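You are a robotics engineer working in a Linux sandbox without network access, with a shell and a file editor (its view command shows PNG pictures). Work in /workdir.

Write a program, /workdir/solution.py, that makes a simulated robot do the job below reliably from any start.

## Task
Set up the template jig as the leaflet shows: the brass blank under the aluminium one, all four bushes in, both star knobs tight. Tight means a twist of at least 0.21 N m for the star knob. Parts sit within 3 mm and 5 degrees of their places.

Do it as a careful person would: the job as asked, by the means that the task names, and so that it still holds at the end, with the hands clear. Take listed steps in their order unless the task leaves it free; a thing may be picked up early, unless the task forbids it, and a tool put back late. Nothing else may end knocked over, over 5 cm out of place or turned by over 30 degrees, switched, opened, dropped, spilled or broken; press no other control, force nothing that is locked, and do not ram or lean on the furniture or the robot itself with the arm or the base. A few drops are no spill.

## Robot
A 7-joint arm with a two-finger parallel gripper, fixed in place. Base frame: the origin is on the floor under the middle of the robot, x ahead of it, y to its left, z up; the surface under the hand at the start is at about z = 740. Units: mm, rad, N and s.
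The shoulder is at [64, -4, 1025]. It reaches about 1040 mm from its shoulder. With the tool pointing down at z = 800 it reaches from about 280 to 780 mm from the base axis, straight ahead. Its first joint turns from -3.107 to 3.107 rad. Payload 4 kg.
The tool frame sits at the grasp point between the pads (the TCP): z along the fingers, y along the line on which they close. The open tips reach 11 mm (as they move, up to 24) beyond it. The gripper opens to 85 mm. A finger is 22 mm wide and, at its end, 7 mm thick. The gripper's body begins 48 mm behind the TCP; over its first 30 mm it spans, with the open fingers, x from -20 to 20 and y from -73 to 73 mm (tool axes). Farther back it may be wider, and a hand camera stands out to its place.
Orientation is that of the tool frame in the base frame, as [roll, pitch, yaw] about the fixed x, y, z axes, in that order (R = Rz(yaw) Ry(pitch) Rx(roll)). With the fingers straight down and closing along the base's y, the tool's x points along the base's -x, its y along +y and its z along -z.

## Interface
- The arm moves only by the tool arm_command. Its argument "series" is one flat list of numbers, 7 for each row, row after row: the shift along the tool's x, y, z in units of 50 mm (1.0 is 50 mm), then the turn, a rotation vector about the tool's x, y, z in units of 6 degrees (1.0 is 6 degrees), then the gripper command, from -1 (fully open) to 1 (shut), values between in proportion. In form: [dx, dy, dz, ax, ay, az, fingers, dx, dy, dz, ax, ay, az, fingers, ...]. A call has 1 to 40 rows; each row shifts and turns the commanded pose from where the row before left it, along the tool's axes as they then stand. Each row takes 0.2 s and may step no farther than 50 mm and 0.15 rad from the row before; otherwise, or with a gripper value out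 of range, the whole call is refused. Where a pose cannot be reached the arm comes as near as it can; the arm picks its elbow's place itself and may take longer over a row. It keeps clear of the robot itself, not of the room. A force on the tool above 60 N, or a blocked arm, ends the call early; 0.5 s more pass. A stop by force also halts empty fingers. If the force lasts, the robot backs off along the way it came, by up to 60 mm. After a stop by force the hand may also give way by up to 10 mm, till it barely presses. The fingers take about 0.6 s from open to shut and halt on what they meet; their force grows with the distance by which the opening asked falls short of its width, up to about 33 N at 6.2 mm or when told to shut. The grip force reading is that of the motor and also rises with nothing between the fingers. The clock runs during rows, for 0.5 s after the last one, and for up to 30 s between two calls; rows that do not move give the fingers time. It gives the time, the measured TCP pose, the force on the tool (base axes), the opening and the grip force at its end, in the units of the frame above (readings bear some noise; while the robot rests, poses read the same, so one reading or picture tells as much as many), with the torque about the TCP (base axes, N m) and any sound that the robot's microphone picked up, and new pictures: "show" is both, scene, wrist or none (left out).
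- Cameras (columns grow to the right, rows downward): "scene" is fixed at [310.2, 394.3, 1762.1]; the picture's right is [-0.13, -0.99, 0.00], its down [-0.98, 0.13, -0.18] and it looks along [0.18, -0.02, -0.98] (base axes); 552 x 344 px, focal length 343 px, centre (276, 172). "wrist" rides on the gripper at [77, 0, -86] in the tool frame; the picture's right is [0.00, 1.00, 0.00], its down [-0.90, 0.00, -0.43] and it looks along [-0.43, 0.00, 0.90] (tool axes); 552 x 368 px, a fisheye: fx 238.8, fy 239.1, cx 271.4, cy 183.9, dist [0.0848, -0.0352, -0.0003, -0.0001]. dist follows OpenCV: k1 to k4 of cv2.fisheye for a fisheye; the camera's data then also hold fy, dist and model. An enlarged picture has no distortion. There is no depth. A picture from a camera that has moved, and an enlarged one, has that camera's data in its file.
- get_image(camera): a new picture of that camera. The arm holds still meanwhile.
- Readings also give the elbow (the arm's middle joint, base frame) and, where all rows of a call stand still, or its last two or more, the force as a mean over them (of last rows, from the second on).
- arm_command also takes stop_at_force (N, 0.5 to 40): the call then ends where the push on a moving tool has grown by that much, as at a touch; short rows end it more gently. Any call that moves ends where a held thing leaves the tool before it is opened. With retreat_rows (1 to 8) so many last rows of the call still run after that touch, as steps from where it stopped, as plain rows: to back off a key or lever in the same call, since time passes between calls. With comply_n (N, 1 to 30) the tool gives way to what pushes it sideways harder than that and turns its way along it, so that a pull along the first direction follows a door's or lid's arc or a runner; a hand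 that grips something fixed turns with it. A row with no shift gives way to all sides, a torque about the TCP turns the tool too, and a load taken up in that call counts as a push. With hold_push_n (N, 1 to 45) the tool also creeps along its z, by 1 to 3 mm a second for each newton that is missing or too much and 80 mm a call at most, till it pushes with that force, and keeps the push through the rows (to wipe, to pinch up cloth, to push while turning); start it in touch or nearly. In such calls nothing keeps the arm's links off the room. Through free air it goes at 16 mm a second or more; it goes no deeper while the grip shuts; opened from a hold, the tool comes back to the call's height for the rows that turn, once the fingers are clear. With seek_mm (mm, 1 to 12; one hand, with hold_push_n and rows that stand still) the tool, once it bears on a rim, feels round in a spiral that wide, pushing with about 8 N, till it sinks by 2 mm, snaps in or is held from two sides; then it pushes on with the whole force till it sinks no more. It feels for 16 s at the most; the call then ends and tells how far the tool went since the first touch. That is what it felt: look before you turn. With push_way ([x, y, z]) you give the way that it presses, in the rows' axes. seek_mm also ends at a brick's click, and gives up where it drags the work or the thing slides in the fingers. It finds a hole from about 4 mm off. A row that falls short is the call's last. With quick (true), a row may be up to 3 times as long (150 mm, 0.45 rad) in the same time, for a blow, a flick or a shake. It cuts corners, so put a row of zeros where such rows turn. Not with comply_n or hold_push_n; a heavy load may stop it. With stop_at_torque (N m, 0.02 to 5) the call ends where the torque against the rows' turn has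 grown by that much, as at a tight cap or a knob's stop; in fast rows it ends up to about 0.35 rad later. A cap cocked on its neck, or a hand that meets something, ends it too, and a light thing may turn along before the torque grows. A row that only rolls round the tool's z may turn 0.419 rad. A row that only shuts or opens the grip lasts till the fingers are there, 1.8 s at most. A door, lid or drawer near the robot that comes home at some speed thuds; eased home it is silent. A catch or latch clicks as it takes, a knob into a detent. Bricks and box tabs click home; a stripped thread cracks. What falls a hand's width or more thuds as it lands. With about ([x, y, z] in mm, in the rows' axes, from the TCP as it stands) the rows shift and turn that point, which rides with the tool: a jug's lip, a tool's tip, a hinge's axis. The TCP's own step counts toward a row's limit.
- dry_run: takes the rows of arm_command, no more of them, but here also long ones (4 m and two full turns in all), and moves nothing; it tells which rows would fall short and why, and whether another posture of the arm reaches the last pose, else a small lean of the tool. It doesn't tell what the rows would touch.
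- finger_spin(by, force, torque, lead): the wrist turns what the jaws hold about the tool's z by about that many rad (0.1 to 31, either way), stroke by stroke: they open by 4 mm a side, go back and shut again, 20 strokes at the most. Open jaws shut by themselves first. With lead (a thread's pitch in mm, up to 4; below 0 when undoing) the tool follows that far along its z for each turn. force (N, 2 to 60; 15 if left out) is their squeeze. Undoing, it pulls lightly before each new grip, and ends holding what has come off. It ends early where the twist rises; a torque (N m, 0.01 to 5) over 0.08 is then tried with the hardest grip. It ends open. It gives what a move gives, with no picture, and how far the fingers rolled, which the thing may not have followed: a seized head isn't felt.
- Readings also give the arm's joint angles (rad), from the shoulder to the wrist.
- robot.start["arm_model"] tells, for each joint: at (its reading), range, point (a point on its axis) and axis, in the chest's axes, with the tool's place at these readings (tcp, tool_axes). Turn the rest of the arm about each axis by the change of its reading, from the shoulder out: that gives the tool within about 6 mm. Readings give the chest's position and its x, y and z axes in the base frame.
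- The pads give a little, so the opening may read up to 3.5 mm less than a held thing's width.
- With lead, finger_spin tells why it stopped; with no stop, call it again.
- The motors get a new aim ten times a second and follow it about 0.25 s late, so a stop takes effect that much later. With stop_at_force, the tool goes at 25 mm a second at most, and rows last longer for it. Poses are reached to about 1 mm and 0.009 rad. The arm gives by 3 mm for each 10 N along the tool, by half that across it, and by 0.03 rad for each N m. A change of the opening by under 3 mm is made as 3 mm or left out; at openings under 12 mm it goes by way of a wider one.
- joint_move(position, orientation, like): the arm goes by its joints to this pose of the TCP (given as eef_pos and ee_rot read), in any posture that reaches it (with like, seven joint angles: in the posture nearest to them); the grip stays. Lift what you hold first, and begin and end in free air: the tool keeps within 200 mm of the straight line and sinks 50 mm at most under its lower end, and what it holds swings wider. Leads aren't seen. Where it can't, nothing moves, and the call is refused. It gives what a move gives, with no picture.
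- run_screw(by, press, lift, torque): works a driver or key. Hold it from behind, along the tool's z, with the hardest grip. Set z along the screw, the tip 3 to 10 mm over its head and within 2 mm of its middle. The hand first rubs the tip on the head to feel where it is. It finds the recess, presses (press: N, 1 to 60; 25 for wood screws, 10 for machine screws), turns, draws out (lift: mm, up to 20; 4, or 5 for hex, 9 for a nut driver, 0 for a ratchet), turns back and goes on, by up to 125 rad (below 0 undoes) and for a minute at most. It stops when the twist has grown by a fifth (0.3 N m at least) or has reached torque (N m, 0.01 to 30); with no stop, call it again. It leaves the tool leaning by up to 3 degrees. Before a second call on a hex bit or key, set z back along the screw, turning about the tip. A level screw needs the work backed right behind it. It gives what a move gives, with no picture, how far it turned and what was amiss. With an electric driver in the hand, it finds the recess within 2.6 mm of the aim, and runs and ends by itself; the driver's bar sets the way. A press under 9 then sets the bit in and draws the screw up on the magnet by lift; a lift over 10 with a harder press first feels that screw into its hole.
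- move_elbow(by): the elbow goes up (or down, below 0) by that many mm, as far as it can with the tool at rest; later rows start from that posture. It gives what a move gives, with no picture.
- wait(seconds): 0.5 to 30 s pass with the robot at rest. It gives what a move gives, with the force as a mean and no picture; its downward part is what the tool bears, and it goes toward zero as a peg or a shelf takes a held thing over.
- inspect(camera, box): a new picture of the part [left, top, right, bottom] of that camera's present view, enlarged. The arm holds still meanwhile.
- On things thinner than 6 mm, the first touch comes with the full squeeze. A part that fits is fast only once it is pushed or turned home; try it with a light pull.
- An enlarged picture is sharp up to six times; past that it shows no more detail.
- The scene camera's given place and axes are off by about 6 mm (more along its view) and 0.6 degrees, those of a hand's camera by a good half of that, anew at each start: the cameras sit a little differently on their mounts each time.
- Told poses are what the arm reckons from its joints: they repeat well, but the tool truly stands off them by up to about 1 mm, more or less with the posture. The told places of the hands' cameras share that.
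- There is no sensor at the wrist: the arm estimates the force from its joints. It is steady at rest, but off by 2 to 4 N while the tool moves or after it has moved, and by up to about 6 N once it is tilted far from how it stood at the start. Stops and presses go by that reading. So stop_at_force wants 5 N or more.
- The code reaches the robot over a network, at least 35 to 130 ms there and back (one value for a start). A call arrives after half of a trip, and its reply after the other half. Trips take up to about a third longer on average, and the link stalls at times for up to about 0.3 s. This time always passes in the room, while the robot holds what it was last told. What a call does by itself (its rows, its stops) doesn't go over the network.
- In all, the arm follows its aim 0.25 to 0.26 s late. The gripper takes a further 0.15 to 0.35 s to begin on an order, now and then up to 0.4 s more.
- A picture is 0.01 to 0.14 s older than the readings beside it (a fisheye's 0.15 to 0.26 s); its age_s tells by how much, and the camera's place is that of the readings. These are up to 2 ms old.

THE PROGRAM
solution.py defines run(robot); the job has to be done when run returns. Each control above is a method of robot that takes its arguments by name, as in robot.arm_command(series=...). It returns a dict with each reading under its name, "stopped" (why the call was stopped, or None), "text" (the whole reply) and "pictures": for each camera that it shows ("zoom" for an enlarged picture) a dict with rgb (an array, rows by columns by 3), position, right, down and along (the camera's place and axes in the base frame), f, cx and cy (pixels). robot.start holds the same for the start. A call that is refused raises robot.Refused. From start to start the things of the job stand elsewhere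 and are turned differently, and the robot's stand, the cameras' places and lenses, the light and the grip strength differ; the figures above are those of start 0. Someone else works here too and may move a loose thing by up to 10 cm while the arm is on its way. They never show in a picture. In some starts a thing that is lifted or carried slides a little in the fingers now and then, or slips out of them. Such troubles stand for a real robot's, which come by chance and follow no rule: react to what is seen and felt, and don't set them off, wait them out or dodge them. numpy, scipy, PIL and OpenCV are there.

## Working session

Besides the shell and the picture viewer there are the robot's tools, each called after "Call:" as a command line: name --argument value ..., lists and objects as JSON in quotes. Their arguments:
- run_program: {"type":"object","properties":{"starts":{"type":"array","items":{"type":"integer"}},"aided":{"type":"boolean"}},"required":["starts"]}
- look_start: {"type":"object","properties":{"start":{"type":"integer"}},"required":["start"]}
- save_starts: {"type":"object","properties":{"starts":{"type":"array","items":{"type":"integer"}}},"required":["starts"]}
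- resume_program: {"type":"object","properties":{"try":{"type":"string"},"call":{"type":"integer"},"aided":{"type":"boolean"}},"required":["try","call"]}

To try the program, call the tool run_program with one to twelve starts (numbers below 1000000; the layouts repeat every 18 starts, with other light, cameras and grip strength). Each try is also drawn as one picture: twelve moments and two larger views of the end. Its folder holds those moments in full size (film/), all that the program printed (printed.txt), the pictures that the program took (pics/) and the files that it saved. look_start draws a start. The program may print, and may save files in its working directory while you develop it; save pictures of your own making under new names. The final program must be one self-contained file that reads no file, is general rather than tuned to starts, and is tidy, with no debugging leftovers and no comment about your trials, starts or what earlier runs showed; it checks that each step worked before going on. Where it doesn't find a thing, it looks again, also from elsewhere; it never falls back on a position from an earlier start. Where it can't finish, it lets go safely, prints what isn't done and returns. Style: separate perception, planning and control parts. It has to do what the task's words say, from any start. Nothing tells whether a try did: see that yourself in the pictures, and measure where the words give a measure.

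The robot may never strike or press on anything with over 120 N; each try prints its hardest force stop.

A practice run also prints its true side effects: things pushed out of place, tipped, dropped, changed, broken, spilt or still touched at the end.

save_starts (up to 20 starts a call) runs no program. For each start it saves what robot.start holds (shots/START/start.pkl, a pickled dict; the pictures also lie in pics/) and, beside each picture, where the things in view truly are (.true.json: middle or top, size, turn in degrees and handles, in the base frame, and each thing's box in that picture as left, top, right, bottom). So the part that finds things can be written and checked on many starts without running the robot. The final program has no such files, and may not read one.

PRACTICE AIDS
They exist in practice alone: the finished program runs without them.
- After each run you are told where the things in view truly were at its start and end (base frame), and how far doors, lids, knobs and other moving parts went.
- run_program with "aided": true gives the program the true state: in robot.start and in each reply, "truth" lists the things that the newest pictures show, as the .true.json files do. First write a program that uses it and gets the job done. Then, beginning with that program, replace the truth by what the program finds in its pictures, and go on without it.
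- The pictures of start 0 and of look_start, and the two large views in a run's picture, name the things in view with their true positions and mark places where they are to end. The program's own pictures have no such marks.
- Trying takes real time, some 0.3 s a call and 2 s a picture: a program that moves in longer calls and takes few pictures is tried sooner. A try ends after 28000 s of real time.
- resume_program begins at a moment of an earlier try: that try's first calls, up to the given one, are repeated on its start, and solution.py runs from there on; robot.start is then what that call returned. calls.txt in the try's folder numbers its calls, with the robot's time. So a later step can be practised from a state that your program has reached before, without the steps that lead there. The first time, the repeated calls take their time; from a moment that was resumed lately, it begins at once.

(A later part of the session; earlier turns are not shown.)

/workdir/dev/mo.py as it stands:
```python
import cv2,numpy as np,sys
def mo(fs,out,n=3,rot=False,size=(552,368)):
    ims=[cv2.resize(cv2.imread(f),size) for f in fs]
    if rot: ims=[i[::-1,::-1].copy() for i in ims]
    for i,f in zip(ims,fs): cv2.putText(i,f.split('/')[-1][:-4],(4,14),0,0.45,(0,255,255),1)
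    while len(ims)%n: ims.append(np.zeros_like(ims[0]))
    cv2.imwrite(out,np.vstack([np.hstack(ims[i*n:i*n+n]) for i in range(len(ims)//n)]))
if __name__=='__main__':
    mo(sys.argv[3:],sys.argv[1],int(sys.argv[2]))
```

Call:
run_program --starts '[16]'

```text
start 16: the program ran to its end; ended at 52 s after 50 calls; force stops 0; side effects: none; picture: runs/007_start16/film.png
truly, at the start (base frame, mm): locating pin middle [541.0, 522.0, 766.0], turned -90.0 degrees; locating pin middle [541.0, 478.0, 766.0], turned -90.0 degrees; brown backing board middle [658.0, 190.0, 755.0], turned -90.0 degrees; brass blank middle [486.0, 5.0, 753.0], turned -90.0 degrees; long aluminium blank middle [658.0, 5.0, 753.0], turned -90.0 degrees; red drill template middle [572.0, 5.0, 756.0], turned -90.0 degrees; large drill bush middle [343.0, 496.0, 749.0], turned 140.0 degrees; small drill bush middle [339.0, 407.0, 749.0], turned 116.0 degrees; small drill bush middle [372.0, 171.0, 749.0], turned 98.0 degrees; large drill bush middle [643.0, 448.0, 749.0], turned 4.0 degrees; blue heel spacer middle [409.0, 313.0, 750.0], turned 155.0 degrees; strap clamp middle [714.0, 518.0, 745.0], turned -172.0 degrees; blue heel spacer middle [424.0, 255.0, 750.0], turned -146.0 degrees; strap clamp middle [546.0, 589.0, 745.0], turned -150.0 degrees; star knob middle [437.0, 178.0, 754.0], turned -79.0 degrees; star knob middle [634.0, 347.0, 754.0], turned 72.0 degrees
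truly, at the end (base frame, mm): locating pin middle [541.0, 522.0, 766.0], turned -90.0 degrees; locating pin middle [541.0, 478.0, 766.0], turned -90.0 degrees; brown backing board middle [658.0, 190.0, 755.0], turned -90.0 degrees; brass blank middle [486.0, 5.0, 753.0], turned -90.0 degrees; long aluminium blank middle [658.0, 5.0, 753.0], turned -90.0 degrees; red drill template middle [572.0, 5.0, 756.0], turned -90.0 degrees; large drill bush middle [343.0, 496.0, 749.0], turned 140.0 degrees; small drill bush middle [339.0, 407.0, 749.0], turned 116.0 degrees; small drill bush middle [372.0, 171.0, 749.0], turned 98.0 degrees; large drill bush middle [643.0, 448.0, 749.0], turned 4.0 degrees; blue heel spacer middle [409.0, 313.0, 750.0], turned 155.0 degrees; strap clamp middle [714.0, 518.0, 745.0], turned -172.0 degrees; blue heel spacer middle [424.0, 255.0, 750.0], turned -146.0 degrees; strap clamp middle [546.0, 589.0, 745.0], turned -150.0 degrees; star knob middle [437.0, 178.0, 754.0], turned -79.0 degrees; star knob middle [634.0, 347.0, 754.0], turned 72.0 degrees
3.142, 0.002, 1.576] [1.2, -1.2, 1.4]
(0, 0.3, 0) 16.5 [500.9, 250.2, 860.1] [-3.142, 0.0, 1.576] [-0.1, -0.9, 1.8]
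(0, 0.3, 0) 17.4 [500.8, 250.2, 859.9] [-3.142, 0.002, 1.576] [-0.2, -0.9, 1.7]
(0, -0.3, 0) 18.2 [500.8, 250.2, 860.0] [-3.142, 0.002, 1.576] [-0.2, -0.9, 1.8]
(0, -0.3, 0) 19.0 [500.8, 250.2, 860.0] [-3.142, 0.002, 1.576] [-0.2, -0.9, 1.8]
(0, -0.3, 0) 19.8 [499.8, 250.0, 859.9] [-3.142, 0.002, 1.576] [0.4, -0.8, 0.8]
(0, 0, 0.3) 20.6 [499.8, 250.1, 859.9] [-3.142, 0.0, 1.576] [0.4, -0.8, 0.8]
(0, 0, 0.3) 21.4 [500.0, 249.7, 859.1] [-3.142, 0.002, 1.576] [0.8, -1.5, 0.9]
(0, 0, -0.3) 22.2 [499.8, 250.0, 859.8] [-3.142, 0.0, 1.576] [0.1, -1.5, 0.0]
(0, 0, -0.3) 23.0 [499.8, 250.0, 859.7] [-3.142, 0.002, 1.576] [0.1, -1.6, -0.1]
(0, 0, 30) 23.8 [500.1, 250.2, 830.4] [-3.142, 0.0, 1.576] [0.5, -1.0, 3.7]
(0, 0, -30) 24.6 [500.0, 250.0, 860.1] [-3.142, 0.0, 1.576] [-1.2, 0.0, 2.0]
(30, 0, 0) 25.5 [500.3, 279.4, 859.2] [-3.139, 0.004, 1.574] [-0.2, -0.2, 1.7]
(-30, 0, 0) 26.4 [500.2, 249.9, 860.8] [3.141, 0.0, 1.572] [0.9, -1.3, 2.2]
(0, 30, 0) 27.4 [530.1, 250.3, 859.7] [-3.14, 0.002, 1.572] [0.5, 0.0, 1.3]
(0, -30, 0) 28.2 [499.7, 249.4, 859.7] [3.14, 0.002, 1.572] [-0.1, -1.1, 1.9]
wait 29.8 [500.2, 249.6, 859.9] [3.141, 0.002, 1.572] [0.6, -0.9, 1.6]
[500, 250, 860] 30.6 [499.8, 250.6, 860.2] [3.141, 0.002, 1.572] [0.2, -1.1, 1.9] [0.202, 0.723, -0.525, 1.55, 0.412, 0.983, 0.721] [-0.656 -0.071  1.154]
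[350, 100, 860] 32.5 [349.5, 99.6, 859.4] [3.14, 0.0, 1.572] [0.4, 0.3, 1.4] [-0.15, 0.372, -0.602, 2.211, 0.351, 0.648, 0.869] [-0.271  0.001  1.201]
[650, 100, 860] 34.6 [649.9, 99.7, 857.8] [-3.131, 0.002, 0.642] [-0.8, 0.4, 0.5] [0.026, 0.874, -0.286, 1.155, 0.229, 1.148, 0.333] [-0.713  0.099  2.355]
[400, 500, 860] 37.6 [401.4, 501.2, 858.2] [3.133, 0.002, 1.141] [-0.5, -0.5, 2.3] [0.813, 0.897, -0.354, 1.124, 0.309, 1.171, -0.023] [-1.329 -0.204  1.16 ]
[500, 250, 860] 40.1 [499.4, 248.9, 860.0] [-3.136, -0.002, 0.0] [0.9, -1.3, 2.9] [0.436, 0.654, -0.12, 1.573, 0.087, 0.916, -0.585] [-0.828 -0.319  1.446]
[500, 250, 860] 43.2 [500.4, 250.9, 860.2] [3.138, -0.002, -1.568] [-0.7, -0.2, 2.2] [0.705, 0.665, 0.309, 1.569, -0.234, 0.948, -1.888] [-1.123 -0.674  1.148]
-0.5 44.6 64.4 0.0
0 45.8 42.3 0.1
0.5 47.0 21.2 0.1
0.6 48.2 17.2 0.3
0.7 49.2 12.4 0.1
0.8 50.5 8.7 0.1
1 51.8 0.0 26.5
would fall short: row 1 (row 1: joint 4 at its end (1 is at the shoulder); short by 258.0 mm and 0.0 rad; no clear posture reaches the last pose from here)
```

```bash
cd /workdir; head -42 runs/007_start16/printed.txt | cut -c1-200
```

```text
t: 5.8
eef_pos: [499.8, 250.1, 859.9]
ee_rot: [-3.14, 0.0, 1.574]
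force: [0.2, 1.0, 1.9]
ft_torque: [-0.17, -0.1, 0.13]
opening: 85.1
grasp_force: 0.1
joint angles: [0.195, 0.724, -0.536, 1.55, 0.419, 0.984, 0.719]
elbow: [332.9, 48.0, 1342.0]
chest position: [-0.2, -0.1, 1024.9]
chest axes: [[1.0, 0.0, 0.0], [0.0, 1.0, 0.0], [0.0, 0.0, 1.0]]
[-0.591  0.001  1.4  ]
zero 6.8 [499.8, 250.1, 860.0] [-3.142, 0.002, 1.576] [0.2, 1.0, 1.9]
zero 7.6 [499.8, 250.1, 860.0] [-3.142, 0.002, 1.576] [0.2, 1.0, 1.9]
zero 8.4 [499.8, 250.1, 860.0] [-3.142, 0.002, 1.576] [0.2, 1.0, 2.0]
(0.3, 0, 0) 9.2 [499.8, 250.1, 860.0] [-3.142, 0.002, 1.576] [0.2, 1.1, 1.9]
(0.3, 0, 0) 10.0 [499.8, 250.1, 860.0] [-3.142, 0.002, 1.576] [0.1, 1.1, 1.9]
(0.3, 0, 0) 10.8 [499.8, 250.8, 860.0] [-3.142, 0.002, 1.576] [1.2, -0.3, 2.3]
(0.3, 0, 0) 11.7 [499.7, 250.7, 859.9] [-3.142, 0.002, 1.576] [1.3, -0.3, 2.3]
(-0.3, 0, 0) 12.5 [499.8, 250.7, 860.0] [-3.142, 0.002, 1.576] [1.2, -0.3, 2.2]
(-0.3, 0, 0) 13.3 [499.8, 250.8, 860.0] [-3.142, 0.0, 1.576] [1.2, -0.4, 2.3]
(-0.3, 0, 0) 14.1 [500.0, 249.9, 860.0] [-3.14, 0.002, 1.576] [1.3, -1.2, 1.4]
(-0.3, 0, 0) 14.9 [500.0, 250.0, 860.1] [-3.142, 0.0, 1.576] [1.3, -1.2, 1.4]
(0, 0.3, 0) 15.7 [500.0, 250.0, 860.1] [-3.142, 0.002, 1.576] [1.2, -1.2, 1.4]
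(0, 0.3, 0) 16.5 [500.9, 250.2, 860.1] [-3.142, 0.0, 1.576] [-0.1, -0.9, 1.8]
(0, 0.3, 0) 17.4 [500.8, 250.2, 859.9] [-3.142, 0.002, 1.576] [-0.2, -0.9, 1.7]
(0, -0.3, 0) 18.2 [500.8, 250.2, 860.0] [-3.142, 0.002, 1.576] [-0.2, -0.9, 1.8]
(0, -0.3, 0) 19.0 [500.8, 250.2, 860.0] [-3.142, 0.002, 1.576] [-0.2, -0.9, 1.8]
(0, -0.3, 0) 19.8 [499.8, 250.0, 859.9] [-3.142, 0.002, 1.576] [0.4, -0.8, 0.8]
(0, 0, 0.3) 20.6 [499.8, 250.1, 859.9] [-3.142, 0.0, 1.576] [0.4, -0.8, 0.8]
(0, 0, 0.3) 21.4 [500.0, 249.7, 859.1] [-3.142, 0.002, 1.576] [0.8, -1.5, 0.9]
(0, 0, -0.3) 22.2 [499.8, 250.0, 859.8] [-3.142, 0.0, 1.576] [0.1, -1.5, 0.0]
(0, 0, -0.3) 23.0 [499.8, 250.0, 859.7] [-3.142, 0.002, 1.576] [0.1, -1.6, -0.1]
(0, 0, 30) 23.8 [500.1, 250.2, 830.4] [-3.142, 0.0, 1.576] [0.5, -1.0, 3.7]
(0, 0, -30) 24.6 [500.0, 250.0, 860.1] [-3.142, 0.0, 1.576] [-1.2, 0.0, 2.0]
(30, 0, 0) 25.5 [500.3, 279.4, 859.2] [-3.139, 0.004, 1.574] [-0.2, -0.2, 1.7]
(-30, 0, 0) 26.4 [500.2, 249.9, 860.8] [3.141, 0.0, 1.572] [0.9, -1.3, 2.2]
(0, 30, 0) 27.4 [530.1, 250.3, 859.7] [-3.14, 0.002, 1.572] [0.5, 0.0, 1.3]
(0, -30, 0) 28.2 [499.7, 249.4, 859.7] [3.14, 0.002, 1.572] [-0.1, -1.1, 1.9]
wait 29.8 [500.2, 249.6, 859.9] [3.141, 0.002, 1.572] [0.6, -0.9, 1.6]
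[500, 250, 860] 30.6 [499.8, 250.6, 860.2] [3.141, 0.002, 1.572] [0.2, -1.1, 1.9] [0.202, 0.723, -0.525, 1.55, 0.412, 0.983, 0.721] [-0.656 -0.071  1.154]
[350, 100, 860] 32.5 [349.5, 99.6, 859.4] [3.14, 0.0, 1.572] [0.4, 0.3, 1.4] [-0.15, 0.372, -0.602, 2.211, 0.351, 0.648, 0.869] [-0.271  0.001  1.201]
```

```bash
cd /workdir; cat > dev/lib.py <<'E'
import numpy as np, pickle
from scipy.spatial.transform import Rotation as Rot
np.set_printoptions(precision=2,suppress=True,linewidth=200)
def Rm(rpy): return Rot.from_euler('xyz', rpy).as_matrix()
def wrap(a): return (a+np.pi)%(2*np.pi)-np.pi
def ori(h,pitch=0.0):
    """tool x heads to h; pitch>0 swings the fingers toward the camera's side"""
    return Rm([np.pi,0,h])@Rot.from_euler('y',pitch).as_matrix()
def split(R):
    z=R[:,2]; ax=np.cross([0,0,-1.],z); s=np.linalg.norm(ax)
    lean=ax*(np.arctan2(s,-z[2])/s if s>1e-9 else 0)
    R0=Rot.from_rotvec(-lean).as_matrix()@R
    return np.arctan2(R0[1,0],R0[0,0]),lean
def az(p): return np.arctan2(p[1],p[0]-60)
CAM=np.array([76.8,-.3,-87.4]); ALONG=np.array([-0.43,0,0.903])
LOG=[]
class Arm:
    def __init__(s, robot):
        s.r=robot; s.last=robot.start; s.g=-1.0
    @property
    def p(s): return np.array(s.last['eef_pos'],float)
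    @property
    def R(s): return Rm(s.last['ee_rot'])
    def home(s,p,h):
        s.last=s.r.joint_move(position=list(map(float,p)),orientation=list(Rot.from_matrix(ori(h)).as_euler('xyz')),like=[az(p),0.5,0,1.5,0,1.1,wrap(az(p)-h)])
    def go(s,p,R=None,g=None,step=45,still=0,**kw):
        if g is not None: s.g=g
        p0,R0=s.p,s.R; p=np.array(p,float); R=R0 if R is None else R
        h0,l0=split(R0); h1,l1=split(R)
        h0=az(p0)+wrap(h0-az(p0)); h1=az(p)+wrap(h1-az(p))
        n=max(1,int(np.ceil(max(np.linalg.norm(p-p0)/step,(abs(h1-h0)+np.linalg.norm(l1-l0))/0.14))))
        rows=[];Rp=R0
        for i in range(1,n+1):
            t=i/n; Ri=Rot.from_rotvec(l0+(l1-l0)*t).as_matrix()@ori(h0+(h1-h0)*t)
            rows.append(list(Rp.T@(p-p0)/n/50)+list(Rot.from_matrix(Rp.T@Ri).as_rotvec()/np.radians(6))+[s.g]); Rp=Ri
        rows+=[[0]*6+[s.g]]*still
        for i in range(0,len(rows),40):
            s.last=s.r.arm_command(series=[float(v) for r in rows[i:i+40] for v in r],**kw)
            if s.last['stopped']: break
        return s.last
    def grip(s,w):
        s.g=float(np.clip(1-2*w/85,-1,1)); s.last=s.r.arm_command(series=[0]*6+[s.g]); return s.last
def proj(pic,P):
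    d=np.array(P,float)-pic['position']
    x,y,z=d@pic['right'],d@pic['down'],d@pic['along']
    if 'dist' not in pic: return pic['cx']+pic['f']*x/z, pic['cy']+pic['f']*y/z
    r=np.hypot(x,y); th=np.arctan2(r,z); k=pic['dist']
    td=th*(1+k[0]*th**2+k[1]*th**4+k[2]*th**6+k[3]*th**8)
    return pic['cx']+pic['f']*td*x/r, pic['cy']+pic['fy']*td*y/r
def save():
    pickle.dump(LOG,open('log.pkl','wb'))
WP=dict(f=238.8,fy=239.1,cx=271.4,cy=183.9,dist=[0.0848,-0.0352,-0.0003,-0.0001])
def zoom(robot,a,P,w,tag=''):
    pic=dict(WP); P=np.array(P,float)
    R=a.R; pic['position']=a.p+R@CAM; pic['along']=R@ALONG; pic['right']=R@np.array([0,1,0.]); pic['down']=np.cross(pic['along'],pic['right'])
    u,v=proj(pic,P); h=min(270,max(46,w*239/np.linalg.norm(P-pic['position'])/2))
    u=np.clip(u,h,552-h); v=np.clip(v,h/1.5,368-h/1.5)
    r=robot.inspect(camera='wrist', box=[int(u-h),int(v-h/1.5),int(u+h),int(v+h/1.5)])
    LOG.append(dict(tag=tag,P=P,state={k:v for k,v in a.last.items() if k not in('pictures','text')},pic=r['pictures']['zoom'],truth=r.get('truth')))
    return r
def brief(r,tag=''):
    print(tag,r['t'],r['eef_pos'],r['ee_rot'],'F',r['force'],'T',r['ft_torque'],'op',r['opening'],r['grasp_force'],r['stopped'],{k:v for k,v in r.items() if k not in ('t','eef_pos','ee_rot','force','ft_torque','opening','grasp_force','stopped','text','pictures','truth','joint angles','elbow','chest position','chest axes') and not k.startswith('joints allow')} or '')
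E
cat dev/lib.py > solution.py; cat >> solution.py <<'E'
def run(robot):
    a=Arm(robot)
    a.home([450,250,950],0)
    def view(P,h,ang,d,w,tag,pitch=0):
        R=ori(h,pitch); P=np.array(P,float)
        c=P+d*np.array([np.sin(ang)*np.cos(h),np.sin(ang)*np.sin(h),np.cos(ang)])
        p=c-R@CAM
        if p[2]<820: p[2]=820
        r=a.go(p,R)
        if r['stopped'] or len(r)>15: brief(r,tag)
        zoom(robot,a,P,w,tag)
    for P,w,tag in [([500,250,752],140,'base'),([500,360,765],100,'endA'),([500,140,765],100,'endB')]:
        for h,ang,pitch in [(-1.57,0.5,0),(0,0,0.44),(0,.9,0),(1.57,0.5,0)]:
            view(P,h,ang,180,w,tag,pitch)
    for P,w,tag in [([343,496,750],40,'large'),([372,171,750],40,'small'),([409,313,750],40,'spacer'),([437,178,755],50,'knob'),([546,589,745],90,'clamp'),([541,500,760],90,'pins'),([572,5,760],170,'templ'),([486,5,755],170,'brass'),([658,190,758],170,'board')]:
        h=az(P)
        view(P,h,0,170,w,tag,0.44)
        if tag in('clamp','pins'): view(P,h,-0.4,200,w,tag,0.6)
        elif tag=='board': view(P,2.2,0.9,220,w,tag,0)
        else: view(P,h-1.4,0.95,260,w,tag,0)
    save()
E
```

```text
(no output)
```

Call:
run_program --starts '[16]'

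```text
start 16: the program ran to its end; ended at 107 s after 61 calls; force stops 0; side effects: none; picture: runs/008_start16/film.png
truly, at the start (base frame, mm): locating pin middle [541.0, 522.0, 766.0], turned -90.0 degrees; locating pin middle [541.0, 478.0, 766.0], turned -90.0 degrees; brown backing board middle [658.0, 190.0, 755.0], turned -90.0 degrees; brass blank middle [486.0, 5.0, 753.0], turned -90.0 degrees; long aluminium blank middle [658.0, 5.0, 753.0], turned -90.0 degrees; red drill template middle [572.0, 5.0, 756.0], turned -90.0 degrees; large drill bush middle [343.0, 496.0, 749.0], turned 140.0 degrees; small drill bush middle [339.0, 407.0, 749.0], turned 116.0 degrees; small drill bush middle [372.0, 171.0, 749.0], turned 98.0 degrees; large drill bush middle [643.0, 448.0, 749.0], turned 4.0 degrees; blue heel spacer middle [409.0, 313.0, 750.0], turned 155.0 degrees; strap clamp middle [714.0, 518.0, 745.0], turned -172.0 degrees; blue heel spacer middle [424.0, 255.0, 750.0], turned -146.0 degrees; strap clamp middle [546.0, 589.0, 745.0], turned -150.0 degrees; star knob middle [437.0, 178.0, 754.0], turned -79.0 degrees; star knob middle [634.0, 347.0, 754.0], turned 72.0 degrees
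truly, at the end (base frame, mm): locating pin middle [541.0, 522.0, 766.0], turned -90.0 degrees; locating pin middle [541.0, 478.0, 766.0], turned -90.0 degrees; brown backing board middle [658.0, 190.0, 755.0], turned -90.0 degrees; brass blank middle [486.0, 5.0, 753.0], turned -90.0 degrees; long aluminium blank middle [658.0, 5.0, 753.0], turned -90.0 degrees; red drill template middle [572.0, 5.0, 756.0], turned -90.0 degrees; large drill bush middle [343.0, 496.0, 749.0], turned 140.0 degrees; small drill bush middle [339.0, 407.0, 749.0], turned 116.0 degrees; small drill bush middle [372.0, 171.0, 749.0], turned 98.0 degrees; large drill bush middle [643.0, 448.0, 749.0], turned 4.0 degrees; blue heel spacer middle [409.0, 313.0, 750.0], turned 155.0 degrees; strap clamp middle [714.0, 518.0, 745.0], turned -172.0 degrees; blue heel spacer middle [424.0, 255.0, 750.0], turned -146.0 degrees; strap clamp middle [546.0, 589.0, 745.0], turned -150.0 degrees; star knob middle [437.0, 178.0, 754.0], turned -79.0 degrees; star knob middle [634.0, 347.0, 754.0], turned 72.0 degrees
small 57.3 [357.0, 182.8, 819.9] [-3.108, -0.396, 0.417] F [-0.3, -0.1, 0.7] T [0.06, -0.05, 0.2] op 85.1 0.1 None {'out of reach, approached as far as the arm can': 'row 10 (row 10: joint 4 at its end (1 is at the shoulder); short by 31.0 mm and 0.087 rad)'}
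```

```bash
cd /workdir; python3 -c "
import sys,glob; sys.path.insert(0,'dev')
from mo import mo
fs=sorted(glob.glob('runs/008_start16/pics/*_zoom.png'))
mo(fs[:12],'dev/a.png',4,False,(414,276))
mo(fs[12:],'dev/b.png',4,False,(414,276))
"
```

```text
(no output)
```

View /workdir/dev/a.png

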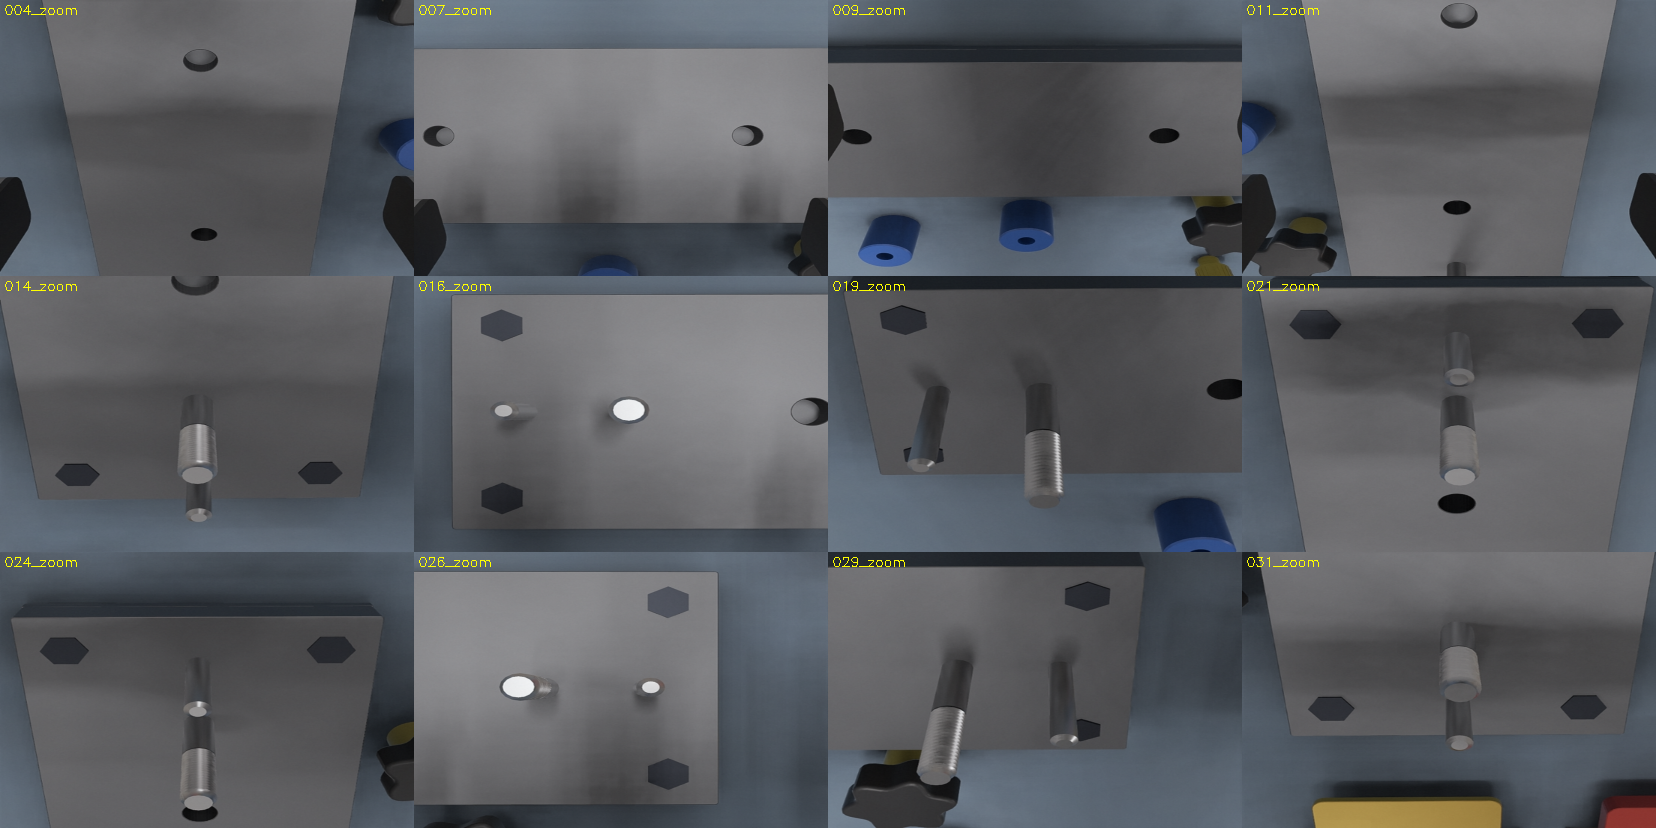

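View /workdir/dev/b.png

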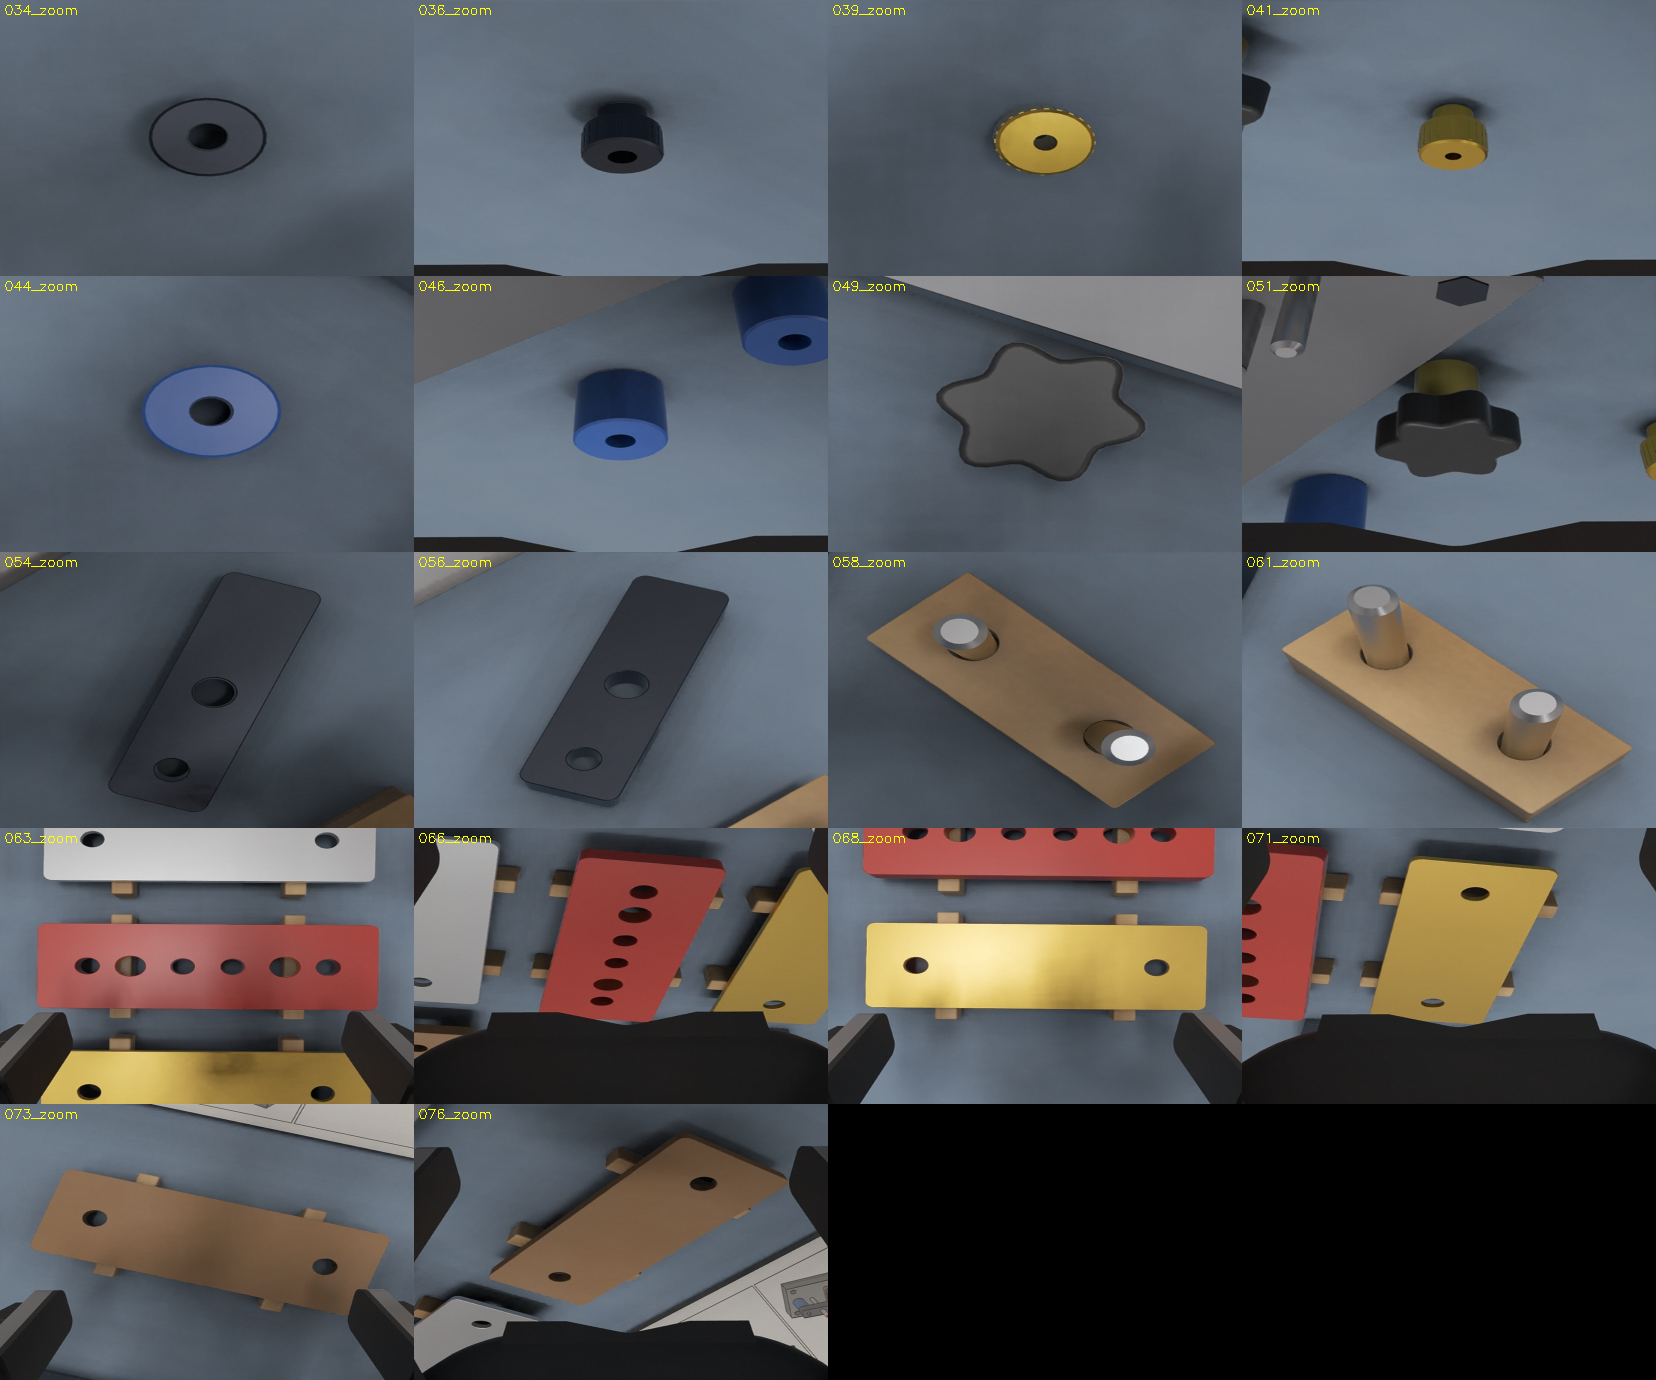

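```bash
cd /workdir; cat > dev/geo.py <<'E'
import sys; sys.path.insert(0,'/workdir/dev')
from lib import *
import cv2
from scipy.optimize import least_squares
from scipy.ndimage import map_coordinates
MOUNT_R=np.array([[0,1,0],[-0.903,0,-0.43],[-0.43,0,0.903]]).T; MOUNT_R/=np.linalg.norm(MOUNT_R,axis=0)
class V:
    def __init__(s,e,mode='cam'):
        s.e=e; p=e['pic']; s.rgb=p['rgb']; s.f,s.cx,s.cy=p['f'],p['cx'],p['cy']
        s.tp=np.array(e['state']['eef_pos']); s.tR=Rm(e['state']['ee_rot'])
        Rc=Rot.from_matrix(np.array([p['right'],p['down'],p['along']]).T).as_matrix()
        if mode=='cam': s.R0=Rc; s.c0=np.array(p['position'])
        elif mode=='tool': s.R0=s.tR@MOUNT_R; s.c0=s.tp+s.tR@CAM
        else: s.R0=Rc; s.c0=s.tp+Rc@MOUNT_R.T@CAM
        s.img=cv2.GaussianBlur(np.sqrt(s.rgb.astype(np.float32)+10),(0,0),0.9)
        s.set(np.zeros(7))
    def set(s,d):
        s.R=s.R0@Rot.from_rotvec(d[3:6]).as_matrix(); s.c=s.c0+s.R0@MOUNT_R.T@d[:3]; s.k=1+d[6]
    def proj(s,P):
        q=(P-s.c)@s.R
        return np.stack([s.cx+s.k*s.f*q[...,0]/q[...,2],s.cy+s.k*s.f*q[...,1]/q[...,2]],-1)
    def ray(s,uv,z):
        d=s.R@np.array([(uv[0]-s.cx)/s.f/s.k,(uv[1]-s.cy)/s.f/s.k,1]); return s.c+d*(z-s.c[2])/d[2]
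    def top(s,c,half,z,res):
        g=np.arange(-half,half,res); X,Y=np.meshgrid(c[0]+g,c[1]-g)
        uv=s.proj(np.stack([X,Y,np.full_like(X,z)],-1)).astype(np.float32)
        return cv2.remap(s.rgb,uv[...,0],uv[...,1],cv2.INTER_LINEAR)
    def edges(s,P,T,L):
        uv=s.proj(P); t=s.proj(P+0.01*T)-uv; t/=np.linalg.norm(t,axis=1,keepdims=True); n=np.stack([-t[:,1],t[:,0]],1)
        k=np.arange(-L-1,L+1.1,0.5); q=(uv[:,None]+k[None,:,None]*n[:,None]).astype(np.float32)
        prof=sum(cv2.remap(s.img,q[...,0]+j*t[:,:1].astype(np.float32),q[...,1]+j*t[:,1:].astype(np.float32),cv2.INTER_CUBIC,borderMode=cv2.BORDER_REPLICATE) for j in(-1,0,1))/3
        g=np.linalg.norm(prof[:,2:]-prof[:,:-2],axis=2); k=k[1:-1]
        i=np.argmax((g*np.exp(-0.5*(k/L)**2))[:,1:-1],1)+1; r=np.arange(len(i))
        a,b,c=g[r,i-1],g[r,i],g[r,i+1]
        off=k[i]+0.5*np.clip(0.5*(a-c)/np.minimum(a-2*b+c,-1e-6),-1,1)
        h,w=s.rgb.shape[:2]
        ok=(b>0.12)&(b>=a)&(b>=c)&(uv[:,0]>L+2)&(uv[:,0]<w-L-3)&(uv[:,1]>L+2)&(uv[:,1]<h-L-3)
        return uv+off[:,None]*n,n,ok
def circ(c,r,n=32):
    a=np.arange(n)*2*np.pi/n; z=0*a
    return np.array(c)+r*np.stack([np.cos(a),np.sin(a),z],1),np.stack([-np.sin(a),np.cos(a),z],1)
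def seg(a,b,n=16,m=0.1):
    a,b=np.array(a,float),np.array(b,float); t=np.linspace(m,1-m,n)[:,None]
    return a+t*(b-a),np.tile((b-a)/np.linalg.norm(b-a),(n,1))
def poly(vs,n,m=0.1): return cat([seg(vs[i-1],vs[i],n,m) for i in range(len(vs))])
def rect(l,w,z,n=16,x0=0): return poly([(x0-l,-w,z),(x0+l,-w,z),(x0+l,w,z),(x0-l,w,z)],n,0.15)
def cat(l): return np.vstack([a for a,b in l]),np.vstack([b for a,b in l])
def place(m,x,y,z,yaw):
    R=Rot.from_euler('z',yaw).as_matrix(); return m[0]@R.T+[x,y,z],m[1]@R.T
def fit(views,model,par,Ls,fixed=()):
    keys=[k for k in par if k not in fixed]
    def cal(p): return np.array([p.get(k,0) for k in('tx','ty','tz','rx','ry','rz','k')])
    for L in Ls:
        obs=[]
        for v in views:
            v.set(cal(par)); obs.append(v.edges(*model(par,v),L))
        def res(x,sp=False):
            p=dict(par); p.update(zip(keys,x)); out=[]
            for v,(q,n,ok) in zip(views,obs):
                v.set(cal(p)); out.append((((v.proj(model(p,v)[0])-q)*n).sum(1))[ok])
            return out if sp else np.concatenate(out+[(x-x0)*1e-2])
        x0=np.array([par[k] for k in keys],float)
        r=least_squares(res,x0,loss='cauchy',f_scale=max(0.7,L/5),x_scale='jac',max_nfev=12); par.update(zip(keys,r.x))
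    print({k:round(float(par[k]),4 if k[0]=='r' and len(k)==2 or k in('k','yaw') else 2) for k in keys}); print(' med px',[round(float(np.median(abs(o))),2) for o in res(r.x,True)])
    return par
def draw(views,model,par,out,n=3,sc=1):
    ims=[]
    for v in views:
        im=cv2.resize(v.rgb[...,::-1],None,fx=sc,fy=sc)
        for u in v.proj(model(par,v)[0]): cv2.circle(im,tuple(np.clip(((u+.5)*sc-.5)*16,-1e6,1e6).astype(int)),12,(0,255,0),-1,cv2.LINE_AA,4)
        ims.append(im)
    tile(ims,out,n)
def tile(ims,out,n):
    H=max(i.shape[0] for i in ims);W=max(i.shape[1] for i in ims)
    ims=[np.pad(i,((0,H-i.shape[0]),(0,W-i.shape[1]),(0,0))) for i in ims]
    while len(ims)%n: ims.append(np.zeros_like(ims[0]))
    cv2.imwrite(out,np.vstack([np.hstack(ims[i*n:i*n+n]) for i in range(len(ims)//n)]))
E
cat > dev/t1.py <<'E'
from geo import *
L=pickle.load(open('runs/008_start16/log.pkl','rb'))
vs=[V(e) for e in L]
print([v.rgb.shape[:2] for v in vs])
def px(i,x,y,z,ox,oy): 
    v=vs[i]; h,w=v.rgb.shape[:2]; return v.ray(((x-ox)*w/414,(y-oy)*h/276),z).round(1)
print('holes',px(1,438,136,752,414,0),px(1,748,136,752,414,0))
print('corners',px(5,453,294,752,414,276),px(5,453,528,752,414,276),px(9,718,572,752,414,552),px(9,718,803,752,414,552))
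print('hex',px(5,502,325,752,414,276),px(5,502,498,752,414,276),px(5,502,310,752,414,276),px(9,668,602,752,414,552))
for z in(785,790,795,800): print(z,'stud',px(5,629,410,z,414,276),px(6,1044,496,z,828,276),'peg',px(5,503,410,z,414,276),px(6,920,464,z,828,276))
E
python3 dev/t1.py
```

```text
[(552, 552), (552, 552), (552, 552), (552, 552), (552, 552), (552, 552), (552, 552), (552, 552), (552, 552), (552, 552), (552, 552), (552, 552), (552, 552), (552, 552), (552, 552), (552, 552), (552, 552), (552, 552), (552, 552), (552, 552), (552, 552), (552, 552), (552, 552), (552, 552), (552, 552), (552, 552), (552, 552), (552, 552), (552, 552), (552, 552)]
holes [501.  315.9 752. ] [501.2 204.3 752. ]
corners [548.2 404.5 752. ] [454.7 404.3 752. ] [547.5 113.8 752. ] [454.4 113.5 752. ]
hex [535.9 391.5 752. ] [466.8 391.2 752. ] [541.9 391.5 752. ] [535.4 127.2 752. ]
785 stud [501.8 357.8 785. ] [478.6 356.8 785. ] peg [501.7 385.6 785. ] [494.8 385.1 785. ]
790 stud [501.8 357.9 790. ] [485.2 356.8 790. ] peg [501.6 384.8 790. ] [500.8 384.  790. ]
795 stud [501.7 357.9 795. ] [491.9 356.9 795. ] peg [501.6 384.  795. ] [506.8 382.8 795. ]
800 stud [501.7 358.  800. ] [498.5 356.9 800. ] peg [501.5 383.2 800. ] [512.8 381.7 800. ]
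```

```bash
cd /workdir; cat > dev/t1.py <<'E'
from geo import *
L=pickle.load(open('runs/008_start16/log.pkl','rb'))
def hexa(x,y,z,r): 
    a=np.arange(6)*np.pi/3+np.pi/2
    return poly(np.stack([x+r*np.cos(a),y+r*np.sin(a),z+0*a],1),3,0.25)
def base(p,v):
    m=[rect(p['l'],p['w'],0,20)]
    for s in(-1,1):
        m+=[circ((s*p['a'],0,0),p['r']),circ((s*p['s'],0,p['hs']),p['rs']),circ((s*p['g'],0,p['hg']),p['rg'],16)]
        m+=[hexa(s*p['hx'],t*p['hy'],p['hz'],p['hr']) for t in(-1,1)]
    return place(cat(m),p['x'],p['y'],p['z'],p['yaw'])
for mode in['cam','tool','mix']:
    vs=[V(e,mode) for e in L[:12]]
    par=dict(x=501,y=260,z=752,yaw=np.pi/2,l=145,w=46.7,a=55.8,r=5.4,s=98,hs=802,rs=3.8,g=125,hg=790,rg=2,hx=132,hy=34.4,hz=0.3,hr=6,tx=0,ty=0,tz=0,rx=0,ry=0,rz=0,k=0)
    par['hs']=50;par['hg']=38
    par=fit(vs,base,par,[30,30,20,12,8],fixed=['k','s','hs','rs','g','hg','rg','hr','r','hz'])
    if mode=='cam': draw(vs,base,par,'dev/a.png',4)
    par=fit(vs,base,par,[20,12,8,5,3,2],fixed=['k'])
    par=fit(vs,base,par,[2,2])
    if mode=='cam': draw(vs,base,par,'dev/a.png',4,0.75)
E
python3 dev/t1.py
```

```text
{'x': 501.26, 'y': 259.58, 'z': 758.06, 'yaw': 1.5685, 'l': 145.1, 'w': 46.72, 'a': 54.9, 'hx': 132.19, 'hy': 34.35, 'tx': -0.81, 'ty': -0.55, 'tz': -6.09, 'rx': 0.0179, 'ry': 0.0018, 'rz': 0.0069}
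 med px [0.75, 0.81, 3.66, 0.53, 2.53, 1.84, 2.04, 3.21, 3.29, 1.86, 1.98, 1.84]
{'x': 501.2, 'y': 259.0, 'z': 757.01, 'yaw': 1.5669, 'l': 144.05, 'w': 45.12, 'a': 53.37, 'r': 5.17, 's': 99.13, 'hs': 45.91, 'rs': 3.0442, 'g': 125.35, 'hg': 33.65, 'rg': 1.8412, 'hx': 131.37, 'hy': 33.33, 'hz': -0.25, 'hr': 6.15, 'tx': -1.34, 'ty': 0.14, 'tz': 1.83, 'rx': 0.003, 'ry': -0.0014, 'rz': 0.0076}
 med px [0.3, 0.63, 0.2, 0.53, 0.43, 0.23, 0.16, 0.53, 0.57, 0.15, 0.49, 0.2]
{'x': 501.2, 'y': 259.02, 'z': 757.01, 'yaw': 1.5669, 'l': 144.06, 'w': 45.13, 'a': 53.39, 'r': 5.17, 's': 99.11, 'hs': 46.0, 'rs': 3.0441, 'g': 125.37, 'hg': 33.77, 'rg': 1.837, 'hx': 131.38, 'hy': 33.32, 'hz': -0.21, 'hr': 6.14, 'tx': -0.93, 'ty': 0.17, 'tz': 1.14, 'rx': 0.0024, 'ry': -0.0016, 'rz': 0.0077, 'k': 0.0044}
 med px [0.34, 0.6, 0.17, 0.49, 0.53, 0.27, 0.2, 0.73, 0.57, 0.16, 0.32, 0.21]
{'x': 502.26, 'y': 259.63, 'z': 754.8, 'yaw': 1.5706, 'l': 144.31, 'w': 44.92, 'a': 52.98, 'hx': 131.67, 'hy': 33.09, 'tx': -2.14, 'ty': -1.08, 'tz': 4.75, 'rx': 0.0039, 'ry': 0.007, 'rz': 0.0059}
 med px [0.6, 0.64, 0.84, 0.95, 3.41, 1.82, 1.18, 2.17, 2.27, 0.59, 1.4, 1.38]
{'x': 502.29, 'y': 259.69, 'z': 754.98, 'yaw': 1.5698, 'l': 144.27, 'w': 44.94, 'a': 53.11, 'r': 5.25, 's': 99.47, 'hs': 47.25, 'rs': 3.0006, 'g': 125.46, 'hg': 34.24, 'rg': 1.8265, 'hx': 131.48, 'hy': 33.06, 'hz': 0.62, 'hr': 6.11, 'tx': -1.82, 'ty': -0.59, 'tz': 4.56, 'rx': 0.0029, 'ry': 0.0038, 'rz': 0.0056}
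 med px [0.36, 0.37, 0.49, 0.4, 0.22, 0.35, 0.26, 0.48, 0.58, 0.14, 0.41, 0.98]
{'x': 502.31, 'y': 259.7, 'z': 755.02, 'yaw': 1.5698, 'l': 144.29, 'w': 44.95, 'a': 53.1, 'r': 5.25, 's': 99.48, 'hs': 47.17, 'rs': 2.9994, 'g': 125.46, 'hg': 34.2, 'rg': 1.8271, 'hx': 131.47, 'hy': 33.13, 'hz': 0.59, 'hr': 6.14, 'tx': -2.1, 'ty': -0.61, 'tz': 5.12, 'rx': 0.0031, 'ry': 0.0039, 'rz': 0.0057, 'k': -0.0041}
 med px [0.42, 0.4, 0.52, 0.33, 0.19, 0.32, 0.38, 0.61, 0.67, 0.18, 0.53, 0.66]
{'x': 502.2, 'y': 259.72, 'z': 755.3, 'yaw': 1.5714, 'l': 145.0, 'w': 45.67, 'a': 53.81, 'hx': 132.21, 'hy': 33.76, 'tx': -2.64, 'ty': -0.56, 'tz': 0.24, 'rx': 0.0163, 'ry': 0.0044, 'rz': 0.0031}
 med px [1.0, 0.78, 2.03, 1.41, 1.86, 2.42, 1.46, 2.66, 1.49, 0.84, 2.57, 1.62]
{'x': 502.22, 'y': 259.18, 'z': 753.46, 'yaw': 1.57, 'l': 144.24, 'w': 44.63, 'a': 52.86, 'r': 5.14, 's': 99.42, 'hs': 46.3, 'rs': 2.9868, 'g': 125.34, 'hg': 34.5, 'rg': 1.7919, 'hx': 131.53, 'hy': 32.8, 'hz': 1.01, 'hr': 6.09, 'tx': -3.12, 'ty': -0.06, 'tz': 6.95, 'rx': 0.0032, 'ry': 0.0033, 'rz': 0.003}
 med px [1.15, 0.32, 0.83, 0.95, 1.06, 0.36, 0.2, 0.47, 0.23, 0.23, 0.52, 0.41]
{'x': 502.22, 'y': 259.18, 'z': 753.41, 'yaw': 1.57, 'l': 144.23, 'w': 44.61, 'a': 52.85, 'r': 5.14, 's': 99.42, 'hs': 46.36, 'rs': 2.987, 'g': 125.36, 'hg': 34.55, 'rg': 1.8101, 'hx': 131.49, 'hy': 32.8, 'hz': 0.95, 'hr': 6.08, 'tx': -2.75, 'ty': -0.08, 'tz': 6.49, 'rx': 0.0024, 'ry': 0.0034, 'rz': 0.0029, 'k': 0.0039}
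 med px [1.09, 0.29, 0.66, 1.14, 0.9, 0.46, 0.17, 0.5, 0.21, 0.21, 0.56, 0.56]
```

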